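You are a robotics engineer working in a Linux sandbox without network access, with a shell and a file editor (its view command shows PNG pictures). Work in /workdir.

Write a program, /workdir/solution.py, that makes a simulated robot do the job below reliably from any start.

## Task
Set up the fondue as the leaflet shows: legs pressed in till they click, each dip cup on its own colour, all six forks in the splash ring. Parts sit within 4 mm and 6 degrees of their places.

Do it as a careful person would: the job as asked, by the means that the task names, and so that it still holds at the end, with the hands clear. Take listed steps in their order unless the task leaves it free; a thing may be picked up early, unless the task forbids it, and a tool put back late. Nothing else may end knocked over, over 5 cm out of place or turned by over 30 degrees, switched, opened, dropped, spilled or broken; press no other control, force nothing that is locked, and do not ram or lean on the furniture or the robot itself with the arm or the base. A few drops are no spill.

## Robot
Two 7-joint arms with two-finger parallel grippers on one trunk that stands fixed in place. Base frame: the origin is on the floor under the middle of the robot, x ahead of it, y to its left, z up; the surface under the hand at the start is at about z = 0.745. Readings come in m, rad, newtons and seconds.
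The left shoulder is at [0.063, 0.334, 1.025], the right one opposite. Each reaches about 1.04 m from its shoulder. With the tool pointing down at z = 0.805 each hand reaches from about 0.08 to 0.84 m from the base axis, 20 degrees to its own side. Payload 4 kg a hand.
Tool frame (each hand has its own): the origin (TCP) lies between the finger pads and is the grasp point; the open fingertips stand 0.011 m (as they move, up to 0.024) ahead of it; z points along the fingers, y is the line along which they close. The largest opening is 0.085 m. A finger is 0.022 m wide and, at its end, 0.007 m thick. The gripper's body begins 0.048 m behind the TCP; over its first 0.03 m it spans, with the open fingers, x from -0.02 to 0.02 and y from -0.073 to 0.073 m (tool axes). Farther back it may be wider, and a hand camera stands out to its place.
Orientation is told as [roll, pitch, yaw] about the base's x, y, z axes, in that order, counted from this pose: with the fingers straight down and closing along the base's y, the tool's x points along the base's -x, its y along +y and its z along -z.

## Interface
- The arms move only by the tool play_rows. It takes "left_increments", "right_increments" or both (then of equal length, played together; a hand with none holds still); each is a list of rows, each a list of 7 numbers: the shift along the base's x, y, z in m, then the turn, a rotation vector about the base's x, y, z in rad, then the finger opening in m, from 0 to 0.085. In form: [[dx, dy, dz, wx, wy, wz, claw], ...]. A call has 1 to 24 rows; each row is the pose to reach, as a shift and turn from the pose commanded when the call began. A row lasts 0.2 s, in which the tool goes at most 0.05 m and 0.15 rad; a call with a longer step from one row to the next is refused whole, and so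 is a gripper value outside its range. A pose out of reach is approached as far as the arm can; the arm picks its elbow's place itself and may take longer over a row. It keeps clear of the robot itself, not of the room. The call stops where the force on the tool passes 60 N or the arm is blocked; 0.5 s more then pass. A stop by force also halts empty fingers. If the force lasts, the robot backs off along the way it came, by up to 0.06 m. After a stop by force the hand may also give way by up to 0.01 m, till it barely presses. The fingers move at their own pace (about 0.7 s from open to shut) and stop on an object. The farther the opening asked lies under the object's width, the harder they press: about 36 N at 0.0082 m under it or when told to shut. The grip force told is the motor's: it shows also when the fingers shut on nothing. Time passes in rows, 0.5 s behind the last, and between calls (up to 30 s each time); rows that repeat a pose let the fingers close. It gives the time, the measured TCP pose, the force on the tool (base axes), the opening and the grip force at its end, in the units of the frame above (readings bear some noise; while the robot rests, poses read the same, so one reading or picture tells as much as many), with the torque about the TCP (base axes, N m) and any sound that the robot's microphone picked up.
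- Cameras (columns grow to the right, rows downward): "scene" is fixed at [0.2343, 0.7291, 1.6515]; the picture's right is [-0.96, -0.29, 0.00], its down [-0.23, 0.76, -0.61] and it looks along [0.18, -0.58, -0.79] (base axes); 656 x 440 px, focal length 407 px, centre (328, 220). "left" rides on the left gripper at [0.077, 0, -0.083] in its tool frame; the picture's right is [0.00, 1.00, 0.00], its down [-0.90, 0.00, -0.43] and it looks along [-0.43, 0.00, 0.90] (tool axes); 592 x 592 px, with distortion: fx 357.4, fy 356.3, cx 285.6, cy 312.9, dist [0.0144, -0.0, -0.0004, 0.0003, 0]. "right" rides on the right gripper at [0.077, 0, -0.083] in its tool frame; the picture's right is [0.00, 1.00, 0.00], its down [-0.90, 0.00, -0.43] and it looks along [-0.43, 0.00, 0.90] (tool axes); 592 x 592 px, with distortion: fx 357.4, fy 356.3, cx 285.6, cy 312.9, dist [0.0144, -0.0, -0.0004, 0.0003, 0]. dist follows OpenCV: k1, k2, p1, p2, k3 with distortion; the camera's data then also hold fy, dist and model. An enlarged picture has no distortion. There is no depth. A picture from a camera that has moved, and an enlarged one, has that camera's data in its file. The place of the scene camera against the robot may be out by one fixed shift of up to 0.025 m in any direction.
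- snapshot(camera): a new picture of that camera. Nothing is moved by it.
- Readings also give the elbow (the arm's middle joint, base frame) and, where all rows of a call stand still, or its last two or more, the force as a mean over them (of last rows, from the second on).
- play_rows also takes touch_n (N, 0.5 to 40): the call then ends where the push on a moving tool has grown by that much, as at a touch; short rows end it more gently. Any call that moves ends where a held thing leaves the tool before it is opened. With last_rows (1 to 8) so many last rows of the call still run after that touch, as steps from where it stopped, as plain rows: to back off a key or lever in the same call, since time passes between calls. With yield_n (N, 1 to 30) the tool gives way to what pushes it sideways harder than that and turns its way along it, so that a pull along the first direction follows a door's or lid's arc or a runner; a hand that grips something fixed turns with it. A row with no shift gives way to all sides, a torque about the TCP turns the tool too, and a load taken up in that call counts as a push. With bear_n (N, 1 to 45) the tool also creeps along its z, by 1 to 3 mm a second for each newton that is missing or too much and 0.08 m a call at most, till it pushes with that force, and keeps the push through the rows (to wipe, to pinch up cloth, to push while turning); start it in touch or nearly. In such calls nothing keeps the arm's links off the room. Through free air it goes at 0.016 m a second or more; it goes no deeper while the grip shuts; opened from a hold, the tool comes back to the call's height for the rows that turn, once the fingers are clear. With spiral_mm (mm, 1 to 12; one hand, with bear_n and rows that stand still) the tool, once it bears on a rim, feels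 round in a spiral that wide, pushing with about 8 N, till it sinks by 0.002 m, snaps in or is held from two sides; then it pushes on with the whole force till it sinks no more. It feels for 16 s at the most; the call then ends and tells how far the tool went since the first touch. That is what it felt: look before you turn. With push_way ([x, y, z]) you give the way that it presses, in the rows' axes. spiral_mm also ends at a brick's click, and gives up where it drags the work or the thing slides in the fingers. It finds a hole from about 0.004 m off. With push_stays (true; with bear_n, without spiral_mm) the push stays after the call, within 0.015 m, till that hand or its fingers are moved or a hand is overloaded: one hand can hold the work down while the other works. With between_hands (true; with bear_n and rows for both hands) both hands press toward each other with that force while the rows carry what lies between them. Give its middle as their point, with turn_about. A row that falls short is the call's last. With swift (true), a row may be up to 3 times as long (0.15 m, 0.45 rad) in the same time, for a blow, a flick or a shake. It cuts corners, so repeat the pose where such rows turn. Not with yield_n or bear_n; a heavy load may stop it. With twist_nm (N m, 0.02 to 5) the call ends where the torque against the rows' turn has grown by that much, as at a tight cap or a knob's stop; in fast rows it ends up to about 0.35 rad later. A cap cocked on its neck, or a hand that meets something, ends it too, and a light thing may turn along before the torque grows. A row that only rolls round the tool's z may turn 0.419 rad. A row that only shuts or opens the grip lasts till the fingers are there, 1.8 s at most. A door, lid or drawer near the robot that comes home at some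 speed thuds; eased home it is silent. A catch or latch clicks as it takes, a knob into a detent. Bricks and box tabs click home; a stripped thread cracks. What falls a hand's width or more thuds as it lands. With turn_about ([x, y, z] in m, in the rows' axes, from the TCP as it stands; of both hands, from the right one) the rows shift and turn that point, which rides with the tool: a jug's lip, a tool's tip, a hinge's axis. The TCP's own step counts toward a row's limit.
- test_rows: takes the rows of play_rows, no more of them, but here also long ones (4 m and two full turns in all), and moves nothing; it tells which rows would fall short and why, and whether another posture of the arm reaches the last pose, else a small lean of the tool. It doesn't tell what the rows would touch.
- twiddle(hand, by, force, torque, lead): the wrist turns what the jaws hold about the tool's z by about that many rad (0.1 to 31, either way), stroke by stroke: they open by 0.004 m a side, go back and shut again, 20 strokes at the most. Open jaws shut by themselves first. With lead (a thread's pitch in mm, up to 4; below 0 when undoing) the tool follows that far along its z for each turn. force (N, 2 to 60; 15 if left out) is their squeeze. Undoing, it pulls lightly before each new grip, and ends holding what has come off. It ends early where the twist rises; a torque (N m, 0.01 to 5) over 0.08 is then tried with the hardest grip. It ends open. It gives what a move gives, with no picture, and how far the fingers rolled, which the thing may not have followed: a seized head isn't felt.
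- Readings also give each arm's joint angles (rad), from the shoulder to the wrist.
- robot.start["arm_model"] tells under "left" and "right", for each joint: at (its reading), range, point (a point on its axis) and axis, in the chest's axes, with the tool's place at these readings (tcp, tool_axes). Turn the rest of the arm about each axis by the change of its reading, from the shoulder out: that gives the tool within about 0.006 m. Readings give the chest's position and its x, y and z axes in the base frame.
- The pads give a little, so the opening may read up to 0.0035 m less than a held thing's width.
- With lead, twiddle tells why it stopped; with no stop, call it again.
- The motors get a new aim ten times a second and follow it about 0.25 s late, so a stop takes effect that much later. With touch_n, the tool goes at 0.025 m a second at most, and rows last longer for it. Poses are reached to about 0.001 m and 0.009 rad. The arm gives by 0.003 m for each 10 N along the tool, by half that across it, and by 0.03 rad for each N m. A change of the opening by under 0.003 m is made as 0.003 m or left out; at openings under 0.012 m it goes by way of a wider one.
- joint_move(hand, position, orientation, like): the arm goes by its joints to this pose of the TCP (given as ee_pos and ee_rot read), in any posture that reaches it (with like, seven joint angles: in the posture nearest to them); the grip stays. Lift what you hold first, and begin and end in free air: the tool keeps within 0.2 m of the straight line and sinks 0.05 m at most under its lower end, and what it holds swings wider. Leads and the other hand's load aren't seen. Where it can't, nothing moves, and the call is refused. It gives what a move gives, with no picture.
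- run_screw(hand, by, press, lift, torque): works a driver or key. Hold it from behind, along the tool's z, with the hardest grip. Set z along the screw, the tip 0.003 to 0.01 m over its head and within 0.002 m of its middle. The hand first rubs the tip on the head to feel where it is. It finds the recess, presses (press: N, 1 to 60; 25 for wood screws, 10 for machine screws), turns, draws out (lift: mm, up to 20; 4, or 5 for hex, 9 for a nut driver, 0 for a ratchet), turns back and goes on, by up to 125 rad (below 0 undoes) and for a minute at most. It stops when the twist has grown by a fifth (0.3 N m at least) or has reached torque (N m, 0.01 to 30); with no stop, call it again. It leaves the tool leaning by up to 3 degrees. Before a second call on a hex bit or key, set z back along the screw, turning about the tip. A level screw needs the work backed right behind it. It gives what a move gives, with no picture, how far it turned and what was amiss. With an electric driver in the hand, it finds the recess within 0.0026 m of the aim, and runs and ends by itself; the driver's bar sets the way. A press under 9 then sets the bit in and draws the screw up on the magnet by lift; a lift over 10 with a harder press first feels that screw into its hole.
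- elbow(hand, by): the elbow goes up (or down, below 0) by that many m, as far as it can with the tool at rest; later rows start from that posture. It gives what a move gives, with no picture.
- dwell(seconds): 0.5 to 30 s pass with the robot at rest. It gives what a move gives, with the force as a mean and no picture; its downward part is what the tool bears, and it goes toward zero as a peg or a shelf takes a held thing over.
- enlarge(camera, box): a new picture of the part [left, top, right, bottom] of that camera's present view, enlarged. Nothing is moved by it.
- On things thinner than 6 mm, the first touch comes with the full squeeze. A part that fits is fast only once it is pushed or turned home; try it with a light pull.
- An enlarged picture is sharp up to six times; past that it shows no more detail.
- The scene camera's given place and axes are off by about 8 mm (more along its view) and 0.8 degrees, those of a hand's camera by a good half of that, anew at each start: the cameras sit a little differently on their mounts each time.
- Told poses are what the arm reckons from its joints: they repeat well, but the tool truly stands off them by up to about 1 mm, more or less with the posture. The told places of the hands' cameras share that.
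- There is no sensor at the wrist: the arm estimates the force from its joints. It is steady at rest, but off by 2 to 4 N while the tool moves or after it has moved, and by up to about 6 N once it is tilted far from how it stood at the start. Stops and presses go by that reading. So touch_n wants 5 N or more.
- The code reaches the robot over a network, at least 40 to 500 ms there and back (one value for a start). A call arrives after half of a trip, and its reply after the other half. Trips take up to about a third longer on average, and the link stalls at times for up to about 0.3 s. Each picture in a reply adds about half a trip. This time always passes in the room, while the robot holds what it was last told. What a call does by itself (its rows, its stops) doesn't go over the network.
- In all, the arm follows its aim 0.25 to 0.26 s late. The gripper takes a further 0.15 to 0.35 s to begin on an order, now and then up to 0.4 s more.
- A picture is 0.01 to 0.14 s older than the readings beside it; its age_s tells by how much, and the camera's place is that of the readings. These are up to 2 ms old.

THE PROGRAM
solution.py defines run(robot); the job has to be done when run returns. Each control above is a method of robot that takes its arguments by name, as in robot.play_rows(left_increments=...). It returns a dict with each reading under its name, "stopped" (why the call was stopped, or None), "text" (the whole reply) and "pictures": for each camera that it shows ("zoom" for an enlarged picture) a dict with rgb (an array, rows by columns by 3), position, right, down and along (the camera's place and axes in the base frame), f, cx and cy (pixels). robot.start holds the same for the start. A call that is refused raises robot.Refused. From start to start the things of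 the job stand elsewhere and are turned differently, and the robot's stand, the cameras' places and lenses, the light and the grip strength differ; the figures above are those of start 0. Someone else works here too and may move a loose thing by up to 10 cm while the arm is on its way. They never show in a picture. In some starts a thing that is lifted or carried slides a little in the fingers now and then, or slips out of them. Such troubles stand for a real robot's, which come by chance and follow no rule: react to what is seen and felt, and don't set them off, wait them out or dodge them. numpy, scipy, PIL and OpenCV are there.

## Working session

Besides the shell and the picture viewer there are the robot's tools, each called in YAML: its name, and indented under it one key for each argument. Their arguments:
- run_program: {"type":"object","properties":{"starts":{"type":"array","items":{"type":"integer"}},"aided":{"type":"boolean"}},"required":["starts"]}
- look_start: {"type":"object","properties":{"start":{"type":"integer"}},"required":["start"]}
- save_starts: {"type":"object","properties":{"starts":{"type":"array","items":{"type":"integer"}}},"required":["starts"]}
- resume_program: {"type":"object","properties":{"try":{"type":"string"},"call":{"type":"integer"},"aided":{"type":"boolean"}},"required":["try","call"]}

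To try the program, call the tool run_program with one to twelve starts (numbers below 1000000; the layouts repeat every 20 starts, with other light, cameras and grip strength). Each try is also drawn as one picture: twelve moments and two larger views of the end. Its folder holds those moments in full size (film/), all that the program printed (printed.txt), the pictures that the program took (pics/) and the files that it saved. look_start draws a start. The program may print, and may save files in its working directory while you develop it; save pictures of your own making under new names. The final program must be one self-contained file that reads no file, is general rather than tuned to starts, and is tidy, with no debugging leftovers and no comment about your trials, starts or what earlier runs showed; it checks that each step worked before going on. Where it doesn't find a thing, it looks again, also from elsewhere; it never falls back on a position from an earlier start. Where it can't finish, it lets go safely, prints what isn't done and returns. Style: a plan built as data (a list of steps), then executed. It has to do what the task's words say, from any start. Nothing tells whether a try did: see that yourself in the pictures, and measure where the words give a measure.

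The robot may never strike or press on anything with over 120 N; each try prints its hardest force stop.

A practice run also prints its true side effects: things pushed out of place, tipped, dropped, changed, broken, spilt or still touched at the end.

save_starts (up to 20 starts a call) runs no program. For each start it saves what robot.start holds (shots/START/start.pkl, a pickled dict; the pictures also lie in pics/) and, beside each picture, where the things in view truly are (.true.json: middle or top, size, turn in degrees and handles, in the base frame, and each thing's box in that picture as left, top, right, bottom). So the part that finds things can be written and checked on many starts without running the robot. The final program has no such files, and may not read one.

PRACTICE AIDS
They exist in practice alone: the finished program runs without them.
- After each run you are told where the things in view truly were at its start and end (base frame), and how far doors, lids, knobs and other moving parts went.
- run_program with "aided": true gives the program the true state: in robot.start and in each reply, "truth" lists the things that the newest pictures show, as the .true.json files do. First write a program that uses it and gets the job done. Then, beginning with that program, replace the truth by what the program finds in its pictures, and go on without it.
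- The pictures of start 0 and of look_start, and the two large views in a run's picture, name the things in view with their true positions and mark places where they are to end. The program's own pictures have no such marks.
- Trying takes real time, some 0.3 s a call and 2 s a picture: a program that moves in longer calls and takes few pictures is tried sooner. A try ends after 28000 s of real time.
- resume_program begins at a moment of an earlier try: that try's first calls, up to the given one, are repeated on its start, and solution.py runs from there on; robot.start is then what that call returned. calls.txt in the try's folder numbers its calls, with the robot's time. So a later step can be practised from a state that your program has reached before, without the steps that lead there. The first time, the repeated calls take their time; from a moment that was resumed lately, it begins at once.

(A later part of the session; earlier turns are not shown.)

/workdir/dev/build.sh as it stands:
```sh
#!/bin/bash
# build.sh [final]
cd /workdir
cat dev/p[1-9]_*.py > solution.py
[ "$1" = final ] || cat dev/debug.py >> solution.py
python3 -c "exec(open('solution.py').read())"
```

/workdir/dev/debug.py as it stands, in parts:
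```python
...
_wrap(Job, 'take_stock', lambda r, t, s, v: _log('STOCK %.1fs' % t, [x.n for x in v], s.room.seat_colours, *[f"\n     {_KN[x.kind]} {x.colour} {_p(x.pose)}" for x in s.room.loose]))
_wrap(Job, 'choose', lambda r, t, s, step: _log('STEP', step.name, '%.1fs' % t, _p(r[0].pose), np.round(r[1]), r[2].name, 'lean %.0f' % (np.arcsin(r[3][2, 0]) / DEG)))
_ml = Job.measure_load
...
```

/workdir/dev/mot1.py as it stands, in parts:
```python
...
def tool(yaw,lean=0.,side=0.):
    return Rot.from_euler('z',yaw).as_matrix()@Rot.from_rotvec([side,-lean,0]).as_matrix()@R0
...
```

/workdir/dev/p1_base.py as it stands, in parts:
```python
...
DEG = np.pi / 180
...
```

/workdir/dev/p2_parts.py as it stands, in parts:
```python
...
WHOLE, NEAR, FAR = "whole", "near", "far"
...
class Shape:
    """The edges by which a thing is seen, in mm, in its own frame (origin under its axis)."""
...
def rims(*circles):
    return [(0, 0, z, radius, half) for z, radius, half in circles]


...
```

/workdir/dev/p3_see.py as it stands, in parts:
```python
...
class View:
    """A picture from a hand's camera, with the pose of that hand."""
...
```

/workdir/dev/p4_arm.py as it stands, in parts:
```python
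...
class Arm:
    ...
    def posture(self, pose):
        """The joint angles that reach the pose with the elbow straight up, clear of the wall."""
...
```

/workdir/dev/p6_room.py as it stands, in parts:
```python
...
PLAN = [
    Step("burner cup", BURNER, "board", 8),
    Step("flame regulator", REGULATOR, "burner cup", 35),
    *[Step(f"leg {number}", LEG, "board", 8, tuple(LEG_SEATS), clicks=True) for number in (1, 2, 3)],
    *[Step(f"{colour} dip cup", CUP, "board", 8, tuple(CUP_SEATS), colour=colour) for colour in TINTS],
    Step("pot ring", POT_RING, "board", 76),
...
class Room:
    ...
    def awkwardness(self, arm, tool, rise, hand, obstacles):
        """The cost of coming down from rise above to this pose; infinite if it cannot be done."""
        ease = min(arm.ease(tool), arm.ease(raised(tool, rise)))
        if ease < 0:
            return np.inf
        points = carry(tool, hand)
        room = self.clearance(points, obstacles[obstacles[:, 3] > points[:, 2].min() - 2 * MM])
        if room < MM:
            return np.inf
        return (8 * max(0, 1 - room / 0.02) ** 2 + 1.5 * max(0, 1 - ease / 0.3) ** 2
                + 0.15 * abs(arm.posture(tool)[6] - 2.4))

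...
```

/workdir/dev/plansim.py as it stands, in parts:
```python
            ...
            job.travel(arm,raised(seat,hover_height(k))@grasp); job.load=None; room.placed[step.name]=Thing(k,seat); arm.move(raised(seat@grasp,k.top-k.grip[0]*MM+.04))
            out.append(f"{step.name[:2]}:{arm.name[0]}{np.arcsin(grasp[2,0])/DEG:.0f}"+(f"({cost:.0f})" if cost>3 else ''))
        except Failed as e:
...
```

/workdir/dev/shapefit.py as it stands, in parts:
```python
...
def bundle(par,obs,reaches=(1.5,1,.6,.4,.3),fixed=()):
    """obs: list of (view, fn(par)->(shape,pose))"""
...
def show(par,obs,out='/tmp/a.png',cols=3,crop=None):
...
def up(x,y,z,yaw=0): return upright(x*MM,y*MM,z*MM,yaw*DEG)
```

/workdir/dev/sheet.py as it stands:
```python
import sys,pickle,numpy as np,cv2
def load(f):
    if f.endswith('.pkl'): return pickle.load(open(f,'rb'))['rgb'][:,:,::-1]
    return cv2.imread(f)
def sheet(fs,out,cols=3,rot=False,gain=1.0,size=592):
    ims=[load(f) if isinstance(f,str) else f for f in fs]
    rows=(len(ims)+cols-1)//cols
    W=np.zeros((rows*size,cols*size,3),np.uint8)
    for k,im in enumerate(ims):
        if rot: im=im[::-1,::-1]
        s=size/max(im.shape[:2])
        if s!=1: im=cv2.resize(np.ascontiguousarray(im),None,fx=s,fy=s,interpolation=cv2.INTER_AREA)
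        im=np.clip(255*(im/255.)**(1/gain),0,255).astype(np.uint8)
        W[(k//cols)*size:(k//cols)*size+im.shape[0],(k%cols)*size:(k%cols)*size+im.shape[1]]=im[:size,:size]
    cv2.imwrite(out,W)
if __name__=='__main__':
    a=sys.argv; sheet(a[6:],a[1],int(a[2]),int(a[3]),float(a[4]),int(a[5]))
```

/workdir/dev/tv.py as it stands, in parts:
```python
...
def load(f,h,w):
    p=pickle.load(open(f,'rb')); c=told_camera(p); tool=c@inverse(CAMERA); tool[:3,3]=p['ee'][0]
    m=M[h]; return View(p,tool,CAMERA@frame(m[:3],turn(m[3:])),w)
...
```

```bash
cd /workdir; python3 - <<'E'
s=open('dev/p6_room.py').read()
s=s.replace('''        return (8 * max(0, 1 - room / 0.02) ** 2 + 1.5 * max(0, 1 - ease / 0.3) ** 2
                + 0.15 * abs(arm.posture(tool)[6] - 2.4))''','''        crossing = max(0, -arm.side * tool[1, 3] - 0.1)
        roll = abs(arm.posture(tool)[6] - arm.posture(arm.aim)[6])
        return 8 * max(0, 1 - room / 0.02) ** 2 + 1.5 * max(0, 1 - ease / 0.3) ** 2 + 12 * crossing + 0.25 * roll''')
open('dev/p6_room.py','w').write(s)
s=open('dev/debug.py').read()
s=s.replace("(np.arcsin(r[3][2, 0]) / DEG)","(-np.arcsin(r[3][2, 0]) / DEG)")
open('dev/debug.py','w').write(s)
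E
sed -i 's/{np.arcsin(grasp/{-np.arcsin(grasp/' dev/plansim.py; python3 dev/plansim.py 1 5 9 12 15| cut -c1-420; dev/build.sh
```

```text
1 5s bu:l20 fl:l-0 le:l-0 le:l-0 le:l-0 wh:l-0 bl:l-0 ye:l-0 gr:l-0 po:l-0 po:l-0 sp:l-0 fo:l-10 fo:r-0 fo:r10 fo:r-0 fo:r-0 fo:r-0
5 4s bu:l-10 fl:l-0 le:l-0 le:l-0 le:l-0 wh:r-20 bl:l-0 ye:l-0 gr:l-0 po:l-0 po:l-0 sp:l-0 fo:l-10 fo:l-20 fo:r-0 fo:r-20 fo:r-10 fo:r-10
9 5s bu:l-10 fl:l30(5) le:l-0 le:l-0 le:l-0 wh:r-0 bl:r-0 ye:l-0 gr:r-0 po:l-0 po:r-0 sp:l-0 fo:r-0 fo:r-0 fo:r10 fo:r-0 fo:r-0 fo:r-0
12 5s bu:l-0 fl:l-0 le:l-0 le:l-0 le:l10 wh:r-10 bl:l-0 ye:r-10 gr:l10 po:l-0 po:r-0 sp:l-20 fo:r20 fo:r10 fo:r20 fo:r-20 fo:r-20 fo:r-10
15 4s bu:l-10 fl:l-0 le:l-0 le:l-0 le:l-0 wh:l-0 bl:l-0 ye:l-0 gr:l-0 po:l-0 po:l-0 sp:l-0 fo:r10 fo:r10 fo:r-10 fo:r-20 fo:r10 fo:r-10
```

run_program:
  starts: [3]

```text
start 3: the program ran to its end; ended at 343 s after 149 calls; force stops 0; side effects: none; picture: runs/009_start3/film.png
truly, at the start (base frame, m): fondue board middle [0.444, 0.078, 0.755], turned -87.0 degrees; burner cup middle [0.323, 0.3, 0.762], turned -92.0 degrees; flame regulator middle [0.418, 0.319, 0.756], turned -163.0 degrees; pot ring middle [0.362, 0.532, 0.751], turned -176.0 degrees; fondue pot middle [0.394, -0.297, 0.787], turned -117.0 degrees; splash ring middle [0.549, 0.448, 0.756], turned 0.0 degrees; fondue fork middle [0.544, -0.183, 0.842], turned -93.0 degrees; fondue fork middle [0.541, -0.228, 0.842], turned -93.0 degrees; fondue fork middle [0.539, -0.273, 0.842], turned -93.0 degrees; fondue fork middle [0.594, -0.186, 0.842], turned -93.0 degrees; fondue fork middle [0.591, -0.231, 0.842], turned -93.0 degrees; fondue fork middle [0.589, -0.276, 0.842], turned -93.0 degrees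; green dip cup middle [0.639, 0.025, 0.765], turned 48.0 degrees; yellow dip cup middle [0.654, -0.08, 0.765], turned -59.0 degrees; blue dip cup middle [0.631, 0.184, 0.765], turned -33.0 degrees; white dip cup middle [0.686, -0.257, 0.765], turned -173.0 degrees
truly, at the end (base frame, m): fondue board middle [0.444, 0.078, 0.755], turned -87.0 degrees; burner cup middle [0.443, 0.077, 0.77], turned -119.0 degrees; flame regulator middle [0.444, 0.077, 0.79], turned 148.0 degrees; pot ring middle [0.362, 0.532, 0.751], turned -176.0 degrees; fondue pot middle [0.394, -0.297, 0.787], turned -117.0 degrees; splash ring middle [0.549, 0.448, 0.756], turned 0.0 degrees; fondue fork middle [0.544, -0.183, 0.842], turned -93.0 degrees; fondue fork middle [0.541, -0.228, 0.842], turned -93.0 degrees; fondue fork middle [0.539, -0.273, 0.842], turned -93.0 degrees; fondue fork middle [0.594, -0.186, 0.842], turned -93.0 degrees; fondue fork middle [0.591, -0.231, 0.842], turned -93.0 degrees; fondue fork middle [0.589, -0.276, 0.842], turned -93.0 degrees; green dip cup middle [0.639, 0.025, 0.765], turned 48.0 degrees; yellow dip cup middle [0.654, -0.08, 0.765], turned -59.0 degrees; blue dip cup middle [0.631, 0.184, 0.765], turned -33.0 degrees; white dip cup middle [0.686, -0.257, 0.765], turned -173.0 degrees
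flame regulator: the part does not sit right
flame regulator: the part was not found
flame regulator: the part was not found
flame regulator: the part was not found
flame regulator: the part was not found
Stopped: flame regulator failed
```

```bash
cd /workdir; d=$(ls -d runs/* | tail -1); echo $d; grep -v "     \. " $d/log.txt | cut -c1-200 | head -120
```

```text
runs/009_start3
  32.6 c18 cal [443.9  77.9 745. ] yaw -86.7 tilt 0.0 [array([-0.8, -2.8,  7. ]), array([-3.6,  6.8, -0. ])] 1.00 1.00 1.00 0.99 0.42 0.97
  59.5 c31 cal [443.9  77.5 745. ] yaw -86.8 tilt 0.0 [array([ 1.6,  0. , -1.6]), array([ 9.8, -1.3, -8.6])] 1.00 1.00 1.00 0.97 0.97 0.99
  59.5 c31 leaflet [725.   98.1 745. ] yaw -1.7 tilt 0.0 0.90 1.1s
  59.5 c31 STOCK 25.3s [8, 9, 10, 11, 12, 13, 20, 21, 22, 23, 24, 25] {(122, 50): 'white', (-122, 50): 'blue', (122, -50): 'yellow', (-122, -50): 'green'} 
     CUP yellow [653.7 -80.1 745. ] yaw 0.0 tilt 0.0 
     CUP blue [631.3 183.4 745. ] yaw 0.0 tilt 0.0 
     CUP green [639.2  24.6 745. ] yaw 0.0 tilt 0.0 
     FORK  [ 538.3 -273.   757. ] yaw -0.0 tilt 0.0 
     BURNER  [323.  300.5 745. ] yaw 0.0 tilt 0.0 
     FORK  [ 593.4 -186.3  757. ] yaw 0.0 tilt 0.0 
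     FORK  [ 543.7 -183.3  757. ] yaw -0.0 tilt 0.0 
     REGULATOR  [417.5 319.1 745. ] yaw -12.5 tilt 0.0 
     FORK  [ 588.2 -276.2  757. ] yaw -0.0 tilt 0.0 
     FORK  [ 540.9 -228.2  757. ] yaw -0.0 tilt 0.0 
     CUP white [ 685.4 -257.6  745. ] yaw 0.0 tilt 0.0 
     POT_RING  [361.  544.7 745. ] yaw -56.1 tilt 0.0 
     FORK  [ 590.9 -231.2  757. ] yaw -0.0 tilt 0.0 
     LEG  [523.1 289.2 749. ] yaw 0.0 tilt 0.0 
     LEG  [622.7 297.4 749. ] yaw -0.0 tilt 0.0 
     LEG  [572.9 293.4 749. ] yaw 0.0 tilt 0.0 
     SPLASH_RING  [548.7 448.  745. ] yaw -0.0 tilt 0.0 
     POT  [ 411.4 -261.7  745. ] yaw -117.3 tilt 0.0
  59.5 c31 STEP burner cup 0.1s [323.  300.5 745. ] yaw 0.0 tilt 0.0 [0 0] left lean -10
  93.0 c35    locate BURNER sure 0.81 d [ 0.4 -0.5  0. ] dyaw -0.0 [323.4 300.  745. ] yaw 0.0 tilt 0.0 [26]
 104.7 c42    load 0.67 slid [-1.8 -0.4  3.2] turned deg [ 0.2 -0.4  0. ] foot [-2.  -0.5  3.2] [27]
 104.7 c42    board sure 0.71 d [-0.1  0.1  0. ] dyaw 0.05
 104.7 c42    host True 0.79 [443.8  77.6 745. ] yaw -86.7 tilt 0.0 [27]
 109.0 c44    let go at [444.   77.3 749.7] yaw -26.7 tilt 0.2 level 4.7
 112.0 c47    inspect BURNER True 0.62 0.69 off [-0.9 -0.4  0.6] dyaw -0.0 tilt 0.7 [28]
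 112.0 c47 STEP flame regulator 0.1s [417.5 319.1 745. ] yaw -12.5 tilt 0.0 [0 0] left lean -0
 117.0 c51    locate REGULATOR sure 0.84 d [ 0.1 -0.3  0. ] dyaw -0.0 [417.6 318.8 745. ] yaw -12.6 tilt 0.0 [29]
 127.8 c58    load 0.57 slid [ 0.2 -0.4 -0.3] turned deg [0.  0.8 0.1] foot [ 0.4 -0.4 -0.3] [30]
 127.8 c58    board sure 0.80 d [-0.   0.2  0. ] dyaw 0.02
 127.8 c58    host True 0.80 0.74 [443.4  77.5 753.6] yaw -26.7 tilt 0.7 [30]
 131.8 c60    let go at [443.5  77.3 780.3] yaw -56.6 tilt 0.2 level 35.3
 134.4 c63    inspect REGULATOR False 0.84 0.85 off [ 0.3 -0.3  0.2] dyaw -4.9 tilt 0.4 [31]
 134.4 c63 PRINT flame regulator: the part does not sit right
 164.4 c81    board sure 0.95 d [ 0.3 -0.2 -0. ] dyaw -0.02
 164.4 c81 STOCK 16.4s [32, 33, 34, 35, 36, 37, 38, 39] {(122, 50): 'white', (-122, 50): 'blue', (122, -50): 'yellow', (-122, -50): 'green'} 
     CUP yellow [653.7 -80.1 745. ] yaw 0.0 tilt 0.0 
     CUP blue [631.4 183.5 745. ] yaw 0.0 tilt 0.0 
     CUP white [ 685.4 -257.4  745. ] yaw 0.0 tilt 0.0 
     CUP green [639.2  24.6 745. ] yaw 0.0 tilt 0.0 
     POT_RING  [361.  544.7 745. ] yaw -56.3 tilt 0.0 
     FORK  [ 543.7 -183.3  757. ] yaw -0.0 tilt 0.0 
     FORK  [ 588.2 -276.2  757. ] yaw -0.0 tilt 0.0 
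     FORK  [ 538.4 -273.1  757. ] yaw -0.0 tilt 0.0 
     FORK  [ 593.7 -186.4  757. ] yaw -0.0 tilt 0.0 
     LEG  [573.1 293.2 749. ] yaw 0.0 tilt 0.0 
     LEG  [623.  297.4 749. ] yaw 0.0 tilt 0.0 
     LEG  [523.2 289.1 749. ] yaw 0.0 tilt 0.0 
     POT  [ 411.6 -261.7  745. ] yaw -117.2 tilt 0.0 
     FORK  [ 541.  -228.1  757. ] yaw -0.0 tilt 0.0 
     SPLASH_RING  [548.8 448.  745. ] yaw 0.1 tilt 0.0 
     FORK  [ 590.7 -231.3  757. ] yaw -0.0 tilt 0.0
 164.4 c81 PRINT flame regulator: the part was not found
 205.8 c98    board sure 0.94 d [-0.1  0.  -0. ] dyaw -0.00
 205.8 c98 STOCK 17.3s [40, 41, 42, 43, 44, 45, 46, 47] {(122, 50): 'white', (-122, 50): 'blue', (122, -50): 'yellow', (-122, -50): 'green'} 
     CUP yellow [653.6 -80.1 745. ] yaw -0.0 tilt 0.0 
     CUP blue [631.3 183.4 745. ] yaw 0.0 tilt 0.0 
     CUP white [ 685.4 -257.4  745. ] yaw 0.0 tilt 0.0 
     FORK  [ 588.2 -276.3  757. ] yaw 0.0 tilt 0.0 
     FORK  [ 538.2 -273.2  757. ] yaw -0.0 tilt 0.0 
     FORK  [ 591.  -231.3  757. ] yaw 0.0 tilt 0.0 
     CUP green [639.2  24.7 745. ] yaw 0.0 tilt 0.0 
     FORK  [ 593.6 -186.3  757. ] yaw 0.0 tilt 0.0 
     POT_RING  [360.9 544.7 745. ] yaw -56.3 tilt 0.0 
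     FORK  [ 541.  -228.3  757. ] yaw -0.0 tilt 0.0 
     FORK  [ 543.7 -183.5  757. ] yaw 0.0 tilt 0.0 
     LEG  [523.1 289.  749. ] yaw 0.0 tilt 0.0 
     LEG  [573.  293.1 749. ] yaw 0.0 tilt 0.0 
     LEG  [622.8 297.2 749. ] yaw 0.0 tilt 0.0 
     SPLASH_RING  [548.5 447.7 745. ] yaw 0.1 tilt 0.0 
     POT  [ 411.3 -261.8  745. ] yaw -117.3 tilt 0.0
 205.8 c98 PRINT flame regulator: the part was not found
 252.2 c115    board sure 0.94 d [-0.1  0.1  0. ] dyaw 0.01
 252.2 c115 STOCK 17.6s [48, 49, 50, 51, 52, 53, 54, 55] {(122, 50): 'white', (-122, 50): 'blue', (122, -50): 'yellow', (-122, -50): 'green'} 
     CUP yellow [653.7 -79.9 745. ] yaw 0.0 tilt 0.0 
     CUP blue [631.1 183.4 745. ] yaw 0.0 tilt 0.0 
     FORK  [ 593.8 -186.5  757. ] yaw 0.0 tilt 0.0 
     CUP green [639.1  24.7 745. ] yaw 0.0 tilt 0.0 
     FORK  [ 591.1 -231.3  757. ] yaw 0.0 tilt 0.0 
     FORK  [ 588.3 -276.2  757. ] yaw 0.0 tilt 0.0 
     FORK  [ 538.5 -273.2  757. ] yaw 0.0 tilt 0.0 
     POT_RING  [360.6 545.  745. ] yaw -56.4 tilt 0.0 
     LEG  [622.8 297.3 749. ] yaw 0.0 tilt 0.0 
     CUP white [ 685.4 -257.4  745. ] yaw 0.0 tilt 0.0 
     LEG  [523. 289. 749.] yaw 0.0 tilt 0.0 
     LEG  [572.9 293.2 749. ] yaw 0.0 tilt 0.0 
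     FORK  [ 543.7 -183.5  757. ] yaw 0.0 tilt 0.0 
     FORK  [ 541.1 -228.3  757. ] yaw -0.0 tilt 0.0 
     SPLASH_RING  [548.3 448.  745. ] yaw 0.2 tilt 0.0 
     POT  [ 411.6 -261.6  745. ] yaw -117.4 tilt 0.0
 252.2 c115 PRINT flame regulator: the part was not found
 297.8 c132    board sure 0.94 d [ 0.1  0.  -0. ] dyaw -0.01
 297.8 c132 STOCK 17.0s [56, 57, 58, 59, 60, 61, 62, 63] {(122, 50): 'white', (-122, 50): 'blue', (122, -50): 'yellow', (-122, -50): 'green'} 
     CUP yellow [653.7 -79.9 745. ] yaw 0.0 tilt 0.0 
     CUP blue [631.4 183.5 745. ] yaw 0.0 tilt 0.0 
     FORK  [ 543.8 -183.2  757. ] yaw -0.0 tilt 0.0 
     FORK  [ 593.7 -186.2  757. ] yaw -0.0 tilt 0.0 
     CUP green [639.3  24.8 745. ] yaw 0.0 tilt 0.0 
     FORK  [ 538.3 -273.1  757. ] yaw -0.0 tilt 0.0 
     POT_RING  [361.  544.5 745. ] yaw -56.2 tilt 0.0 
     FORK  [ 590.9 -231.4  757. ] yaw 0.0 tilt 0.0 
     CUP white [ 685.5 -257.2  745. ] yaw 0.0 tilt 0.0 
     LEG  [623.  297.4 749. ] yaw 0.0 tilt 0.0 
     LEG  [573.1 293.1 749. ] yaw 0.0 tilt 0.0 
     FORK  [ 541.  -228.1  757. ] yaw -0.0 tilt 0.0 
     POT  [ 411.6 -261.7  745. ] yaw -117.3 tilt 0.0 
     LEG  [523.1 289.2 749. ] yaw -0.0 tilt 0.0 
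     SPLASH_RING  [548.6 447.9 745. ] yaw 0.0 tilt 0.0 
     FORK  [ 588.3 -276.2  757. ] yaw -0.0 tilt 0.0
 297.8 c132 PRINT flame regulator: the part was not found
 343.0 c149    board sure 0.94 d [-0.1 -0.  -0. ] dyaw -0.01
 343.0 c149 STOCK 18.2s [64, 65, 66, 67, 68, 69, 70, 71] {(122, 50): 'white', (-122, 50): 'blue', (122, -50): 'yellow', (-122, -50): 'green'} 
     CUP yellow [653.6 -80.  745. ] yaw 0.0 tilt 0.0 
     CUP blue [631.1 183.5 745. ] yaw 0.0 tilt 0.0 
     FORK  [ 588.3 -276.3  757. ] yaw -0.0 tilt 0.0 
     FORK  [ 538.4 -273.3  757. ] yaw -0.0 tilt 0.0 
     CUP white [ 685.4 -257.5  745. ] yaw 0.0 tilt 0.0 
```

```bash
cd /workdir; d=runs/009_start3; python3 dev/sheet.py /tmp/a.png 3 0 1 592 $d/o02[6-9]* $d/o03[01]*; sed -n '/STEP burner/,/PRINT/p' $d/log.txt | grep "     \. " | cut -c1-190
```

```text
  59.5 c32      . joint r  [ 329.6 -363.6 1140.1] F [1.4, -0.3, 1.8] w 85.2 q3 0.009 q7 2.745 
  88.2 c33      . joint l  [324.6 301.9 859.8] F [-0.8, 0.9, 1.0] w 85.2 q3 -0.042 q7 2.512 
  91.6 c34      . play_ l  [324.1 301.8 840.1] F [-0.8, 0.5, -0.9] w 78.5 q3 -0.051 q7 2.524 
  93.0 c36      . play_ l {'touch_n': 7} [324.8 301.4 784. ] F [-1.0, -0.2, 0.4] w 78.5 q3 -0.082 q7 2.552 
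  96.5 c37      . play_ l  [325.  301.3 784.4] F [-1.1, -0.6, 2.6] w 58.0 q3 -0.08 q7 2.548 
  98.4 c38      . play_ l  [324.3 301.8 844.7] F [-1.7, 0.1, -1.5] w 58.0 q3 -0.045 q7 2.525 
  99.9 c39      . play_ l  [324.9 301.8 884.7] F [0.3, 0.2, -1.0] w 58.0 q3 -0.045 q7 2.494 
 101.1 c40      . joint l  [446.3  78.  884.1] F [-0.2, 1.3, -0.8] w 58.0 q3 0.021 q7 2.423 
 103.6 c41      . play_ l  [446.   77.9 830.8] F [-1.9, 0.3, -0.3] w 58.0 q3 0.0 q7 2.433 
 104.7 c43      . play_ l  [444.7  77.8 817. ] F [-0.7, -0.4, -0.4] w 58.0 q3 -0.005 q7 2.436 
 106.2 c44      . play_ l {'touch_n': 7} [445.   77.7 792.6] F [0.0, -0.3, 6.4] w 58.0 q3 0.009 q7 2.457 
 109.0 c45      . play_ l  [444.9  77.7 792.6] F [0.2, -1.4, 1.5] w 78.5 q3 0.009 q7 2.456 
 110.7 c46      . play_ l  [444.6  77.9 845.7] F [-0.1, 0.7, -0.7] w 78.5 q3 0.002 q7 2.426 
 112.0 c48      . play_ l  [444.3  78.4 865.5] F [0.3, -0.9, -0.5] w 48.4 q3 -0.002 q7 2.416 
 113.9 c49      . joint l  [417.3 319.5 866.2] F [-1.2, -0.9, -0.4] w 48.4 q3 -0.033 q7 2.267 
 116.1 c50      . play_ l  [417.2 318.7 829.5] F [-1.8, -0.8, -1.0] w 48.4 q3 -0.035 q7 2.255 
 117.0 c52      . play_ l {'touch_n': 7} [417.9 318.8 780.3] F [0.4, -0.1, 0.0] w 48.0 q3 -0.033 q7 2.239 
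 120.1 c53      . play_ l  [417.8 318.8 780.3] F [0.4, -0.2, 0.3] w 27.1 q3 -0.033 q7 2.238 
 122.1 c54      . play_ l  [417.2 318.8 841.1] F [0.3, -0.1, -0.5] w 27.1 q3 -0.059 q7 2.239 
 123.6 c55      . play_ l  [418.1 319.1 880.3] F [-1.2, -1.3, -0.5] w 27.1 q3 -0.038 q7 2.264 
 124.6 c56      . joint l  [442.9  76.9 879.6] F [-1.3, 1.2, -1.1] w 27.1 q3 -0.012 q7 2.487 
 126.9 c57      . play_ l  [443.2  77.3 847.7] F [-0.7, 0.5, 0.4] w 27.1 q3 -0.019 q7 2.48 
 127.8 c59      . play_ l  [442.9  78.6 829.4] F [-1.2, -1.2, 0.2] w 27.1 q3 -0.017 q7 2.47 
 129.5 c60      . play_ l {'touch_n': 7} [443.6  77.5 815.3] F [-0.1, -0.7, 0.6] w 26.8 q3 -0.021 q7 2.463 ["stopped in row 8 (left hand): the force on the tool changed by as much as was ask
 131.8 c61      . play_ l  [443.6  77.5 815.3] F [0.1, -0.7, 0.3] w 48.0 q3 -0.021 q7 2.463 
 133.1 c62      . play_ l  [443.6  77.6 864.8] F [-0.9, -0.8, -0.6] w 48.0 q3 -0.038 q7 2.459 
```

View /tmp/a.png

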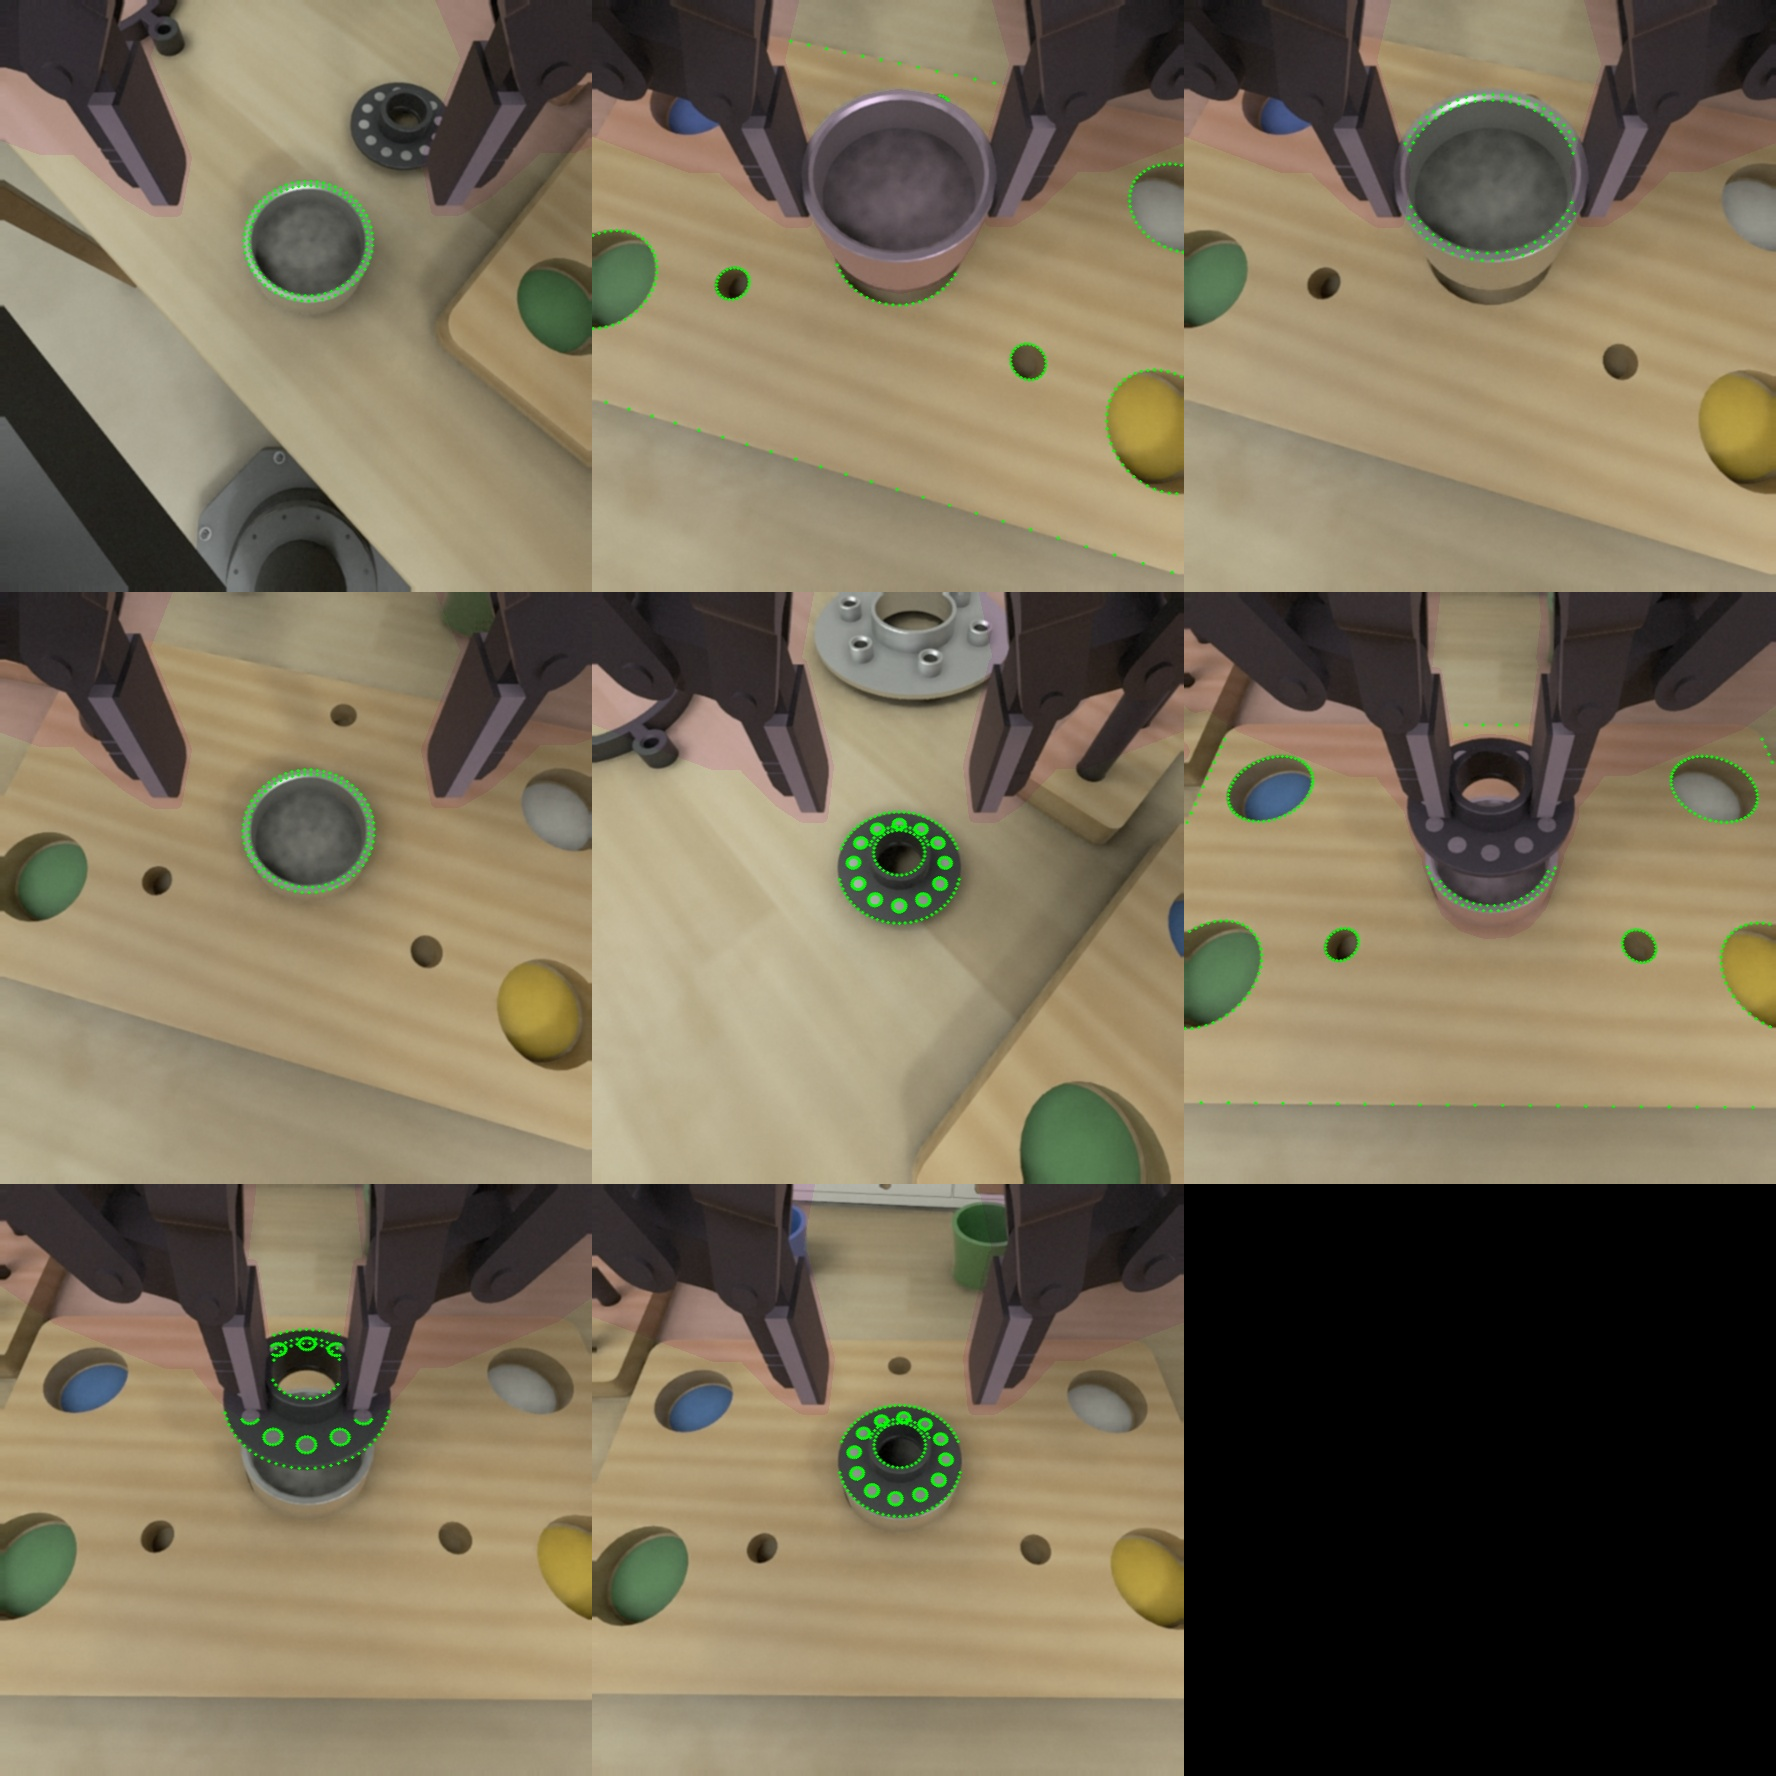

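```bash
cd /workdir; cat >> dev/shapefit.py <<'E'
def lv(run,n):
    p,tool,mount,w=pickle.load(open(f'runs/{run}/v{n:03d}.pkl','rb')); p['rgb']=cv2.imdecode(p['rgb'],1); return View(p,tool,mount,w)
E
cat > /tmp/t.py <<'E'
import sys; sys.path.insert(0,'dev')
from shapefit import *
R='009_start3'
def burner(p):
    return Shape(rims((34,p['ri'],WHOLE),(p['zo'],p['ro'],FAR),(p['zn'],p['rn'],NEAR),(p['zw'],p['rw'],FAR),(p['zb'],p['rb'],NEAR)))
par=dict(ri=26.2,ro=28.8,zo=34,zn=34,rn=28.8,zw=18,rw=26,zb=2,rb=28.8,x=323.3,y=300.2,x1=445.3,y1=77.5,z1=791.5,x2=443.4,y2=77.4)
V={n:lv(R,n) for n in(26,27,28)}
obs=[(V[26],lambda p:(burner(p),up(p['x'],p['y'],745))),(V[27],lambda p:(burner(p),up(p['x1'],p['y1'],p['z1']))),(V[28],lambda p:(burner(p),up(p['x2'],p['y2'],753)))]
for i in range(2): obs.append((load(f'runs/006_start0/burner{i}.pkl','L',.085),lambda p:(burner(p),up(p['x3'],p['y3'],745))))
par.update(x3=266,y3=283)
p=bundle(par,obs,(1.5,1,1,.6,.4,.3),fixed=('zo','zn','z1','rb')); show(p,obs,cols=3)
E
python3 /tmp/t.py
```

```text
n 585 med 0.31 ri=25.33±0.01 ro=29.16±0.02 rn=28.25±0.02 zw=19.90±0.12 rw=25.86±0.05 zb=2.81±0.12 x=322.82±0.06 y=299.44±0.06 x1=443.10±0.04 y1=76.91±0.04 x2=442.33±0.05 y2=76.89±0.05 x3=266.76±0.02 y3=282.80±0.02
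```

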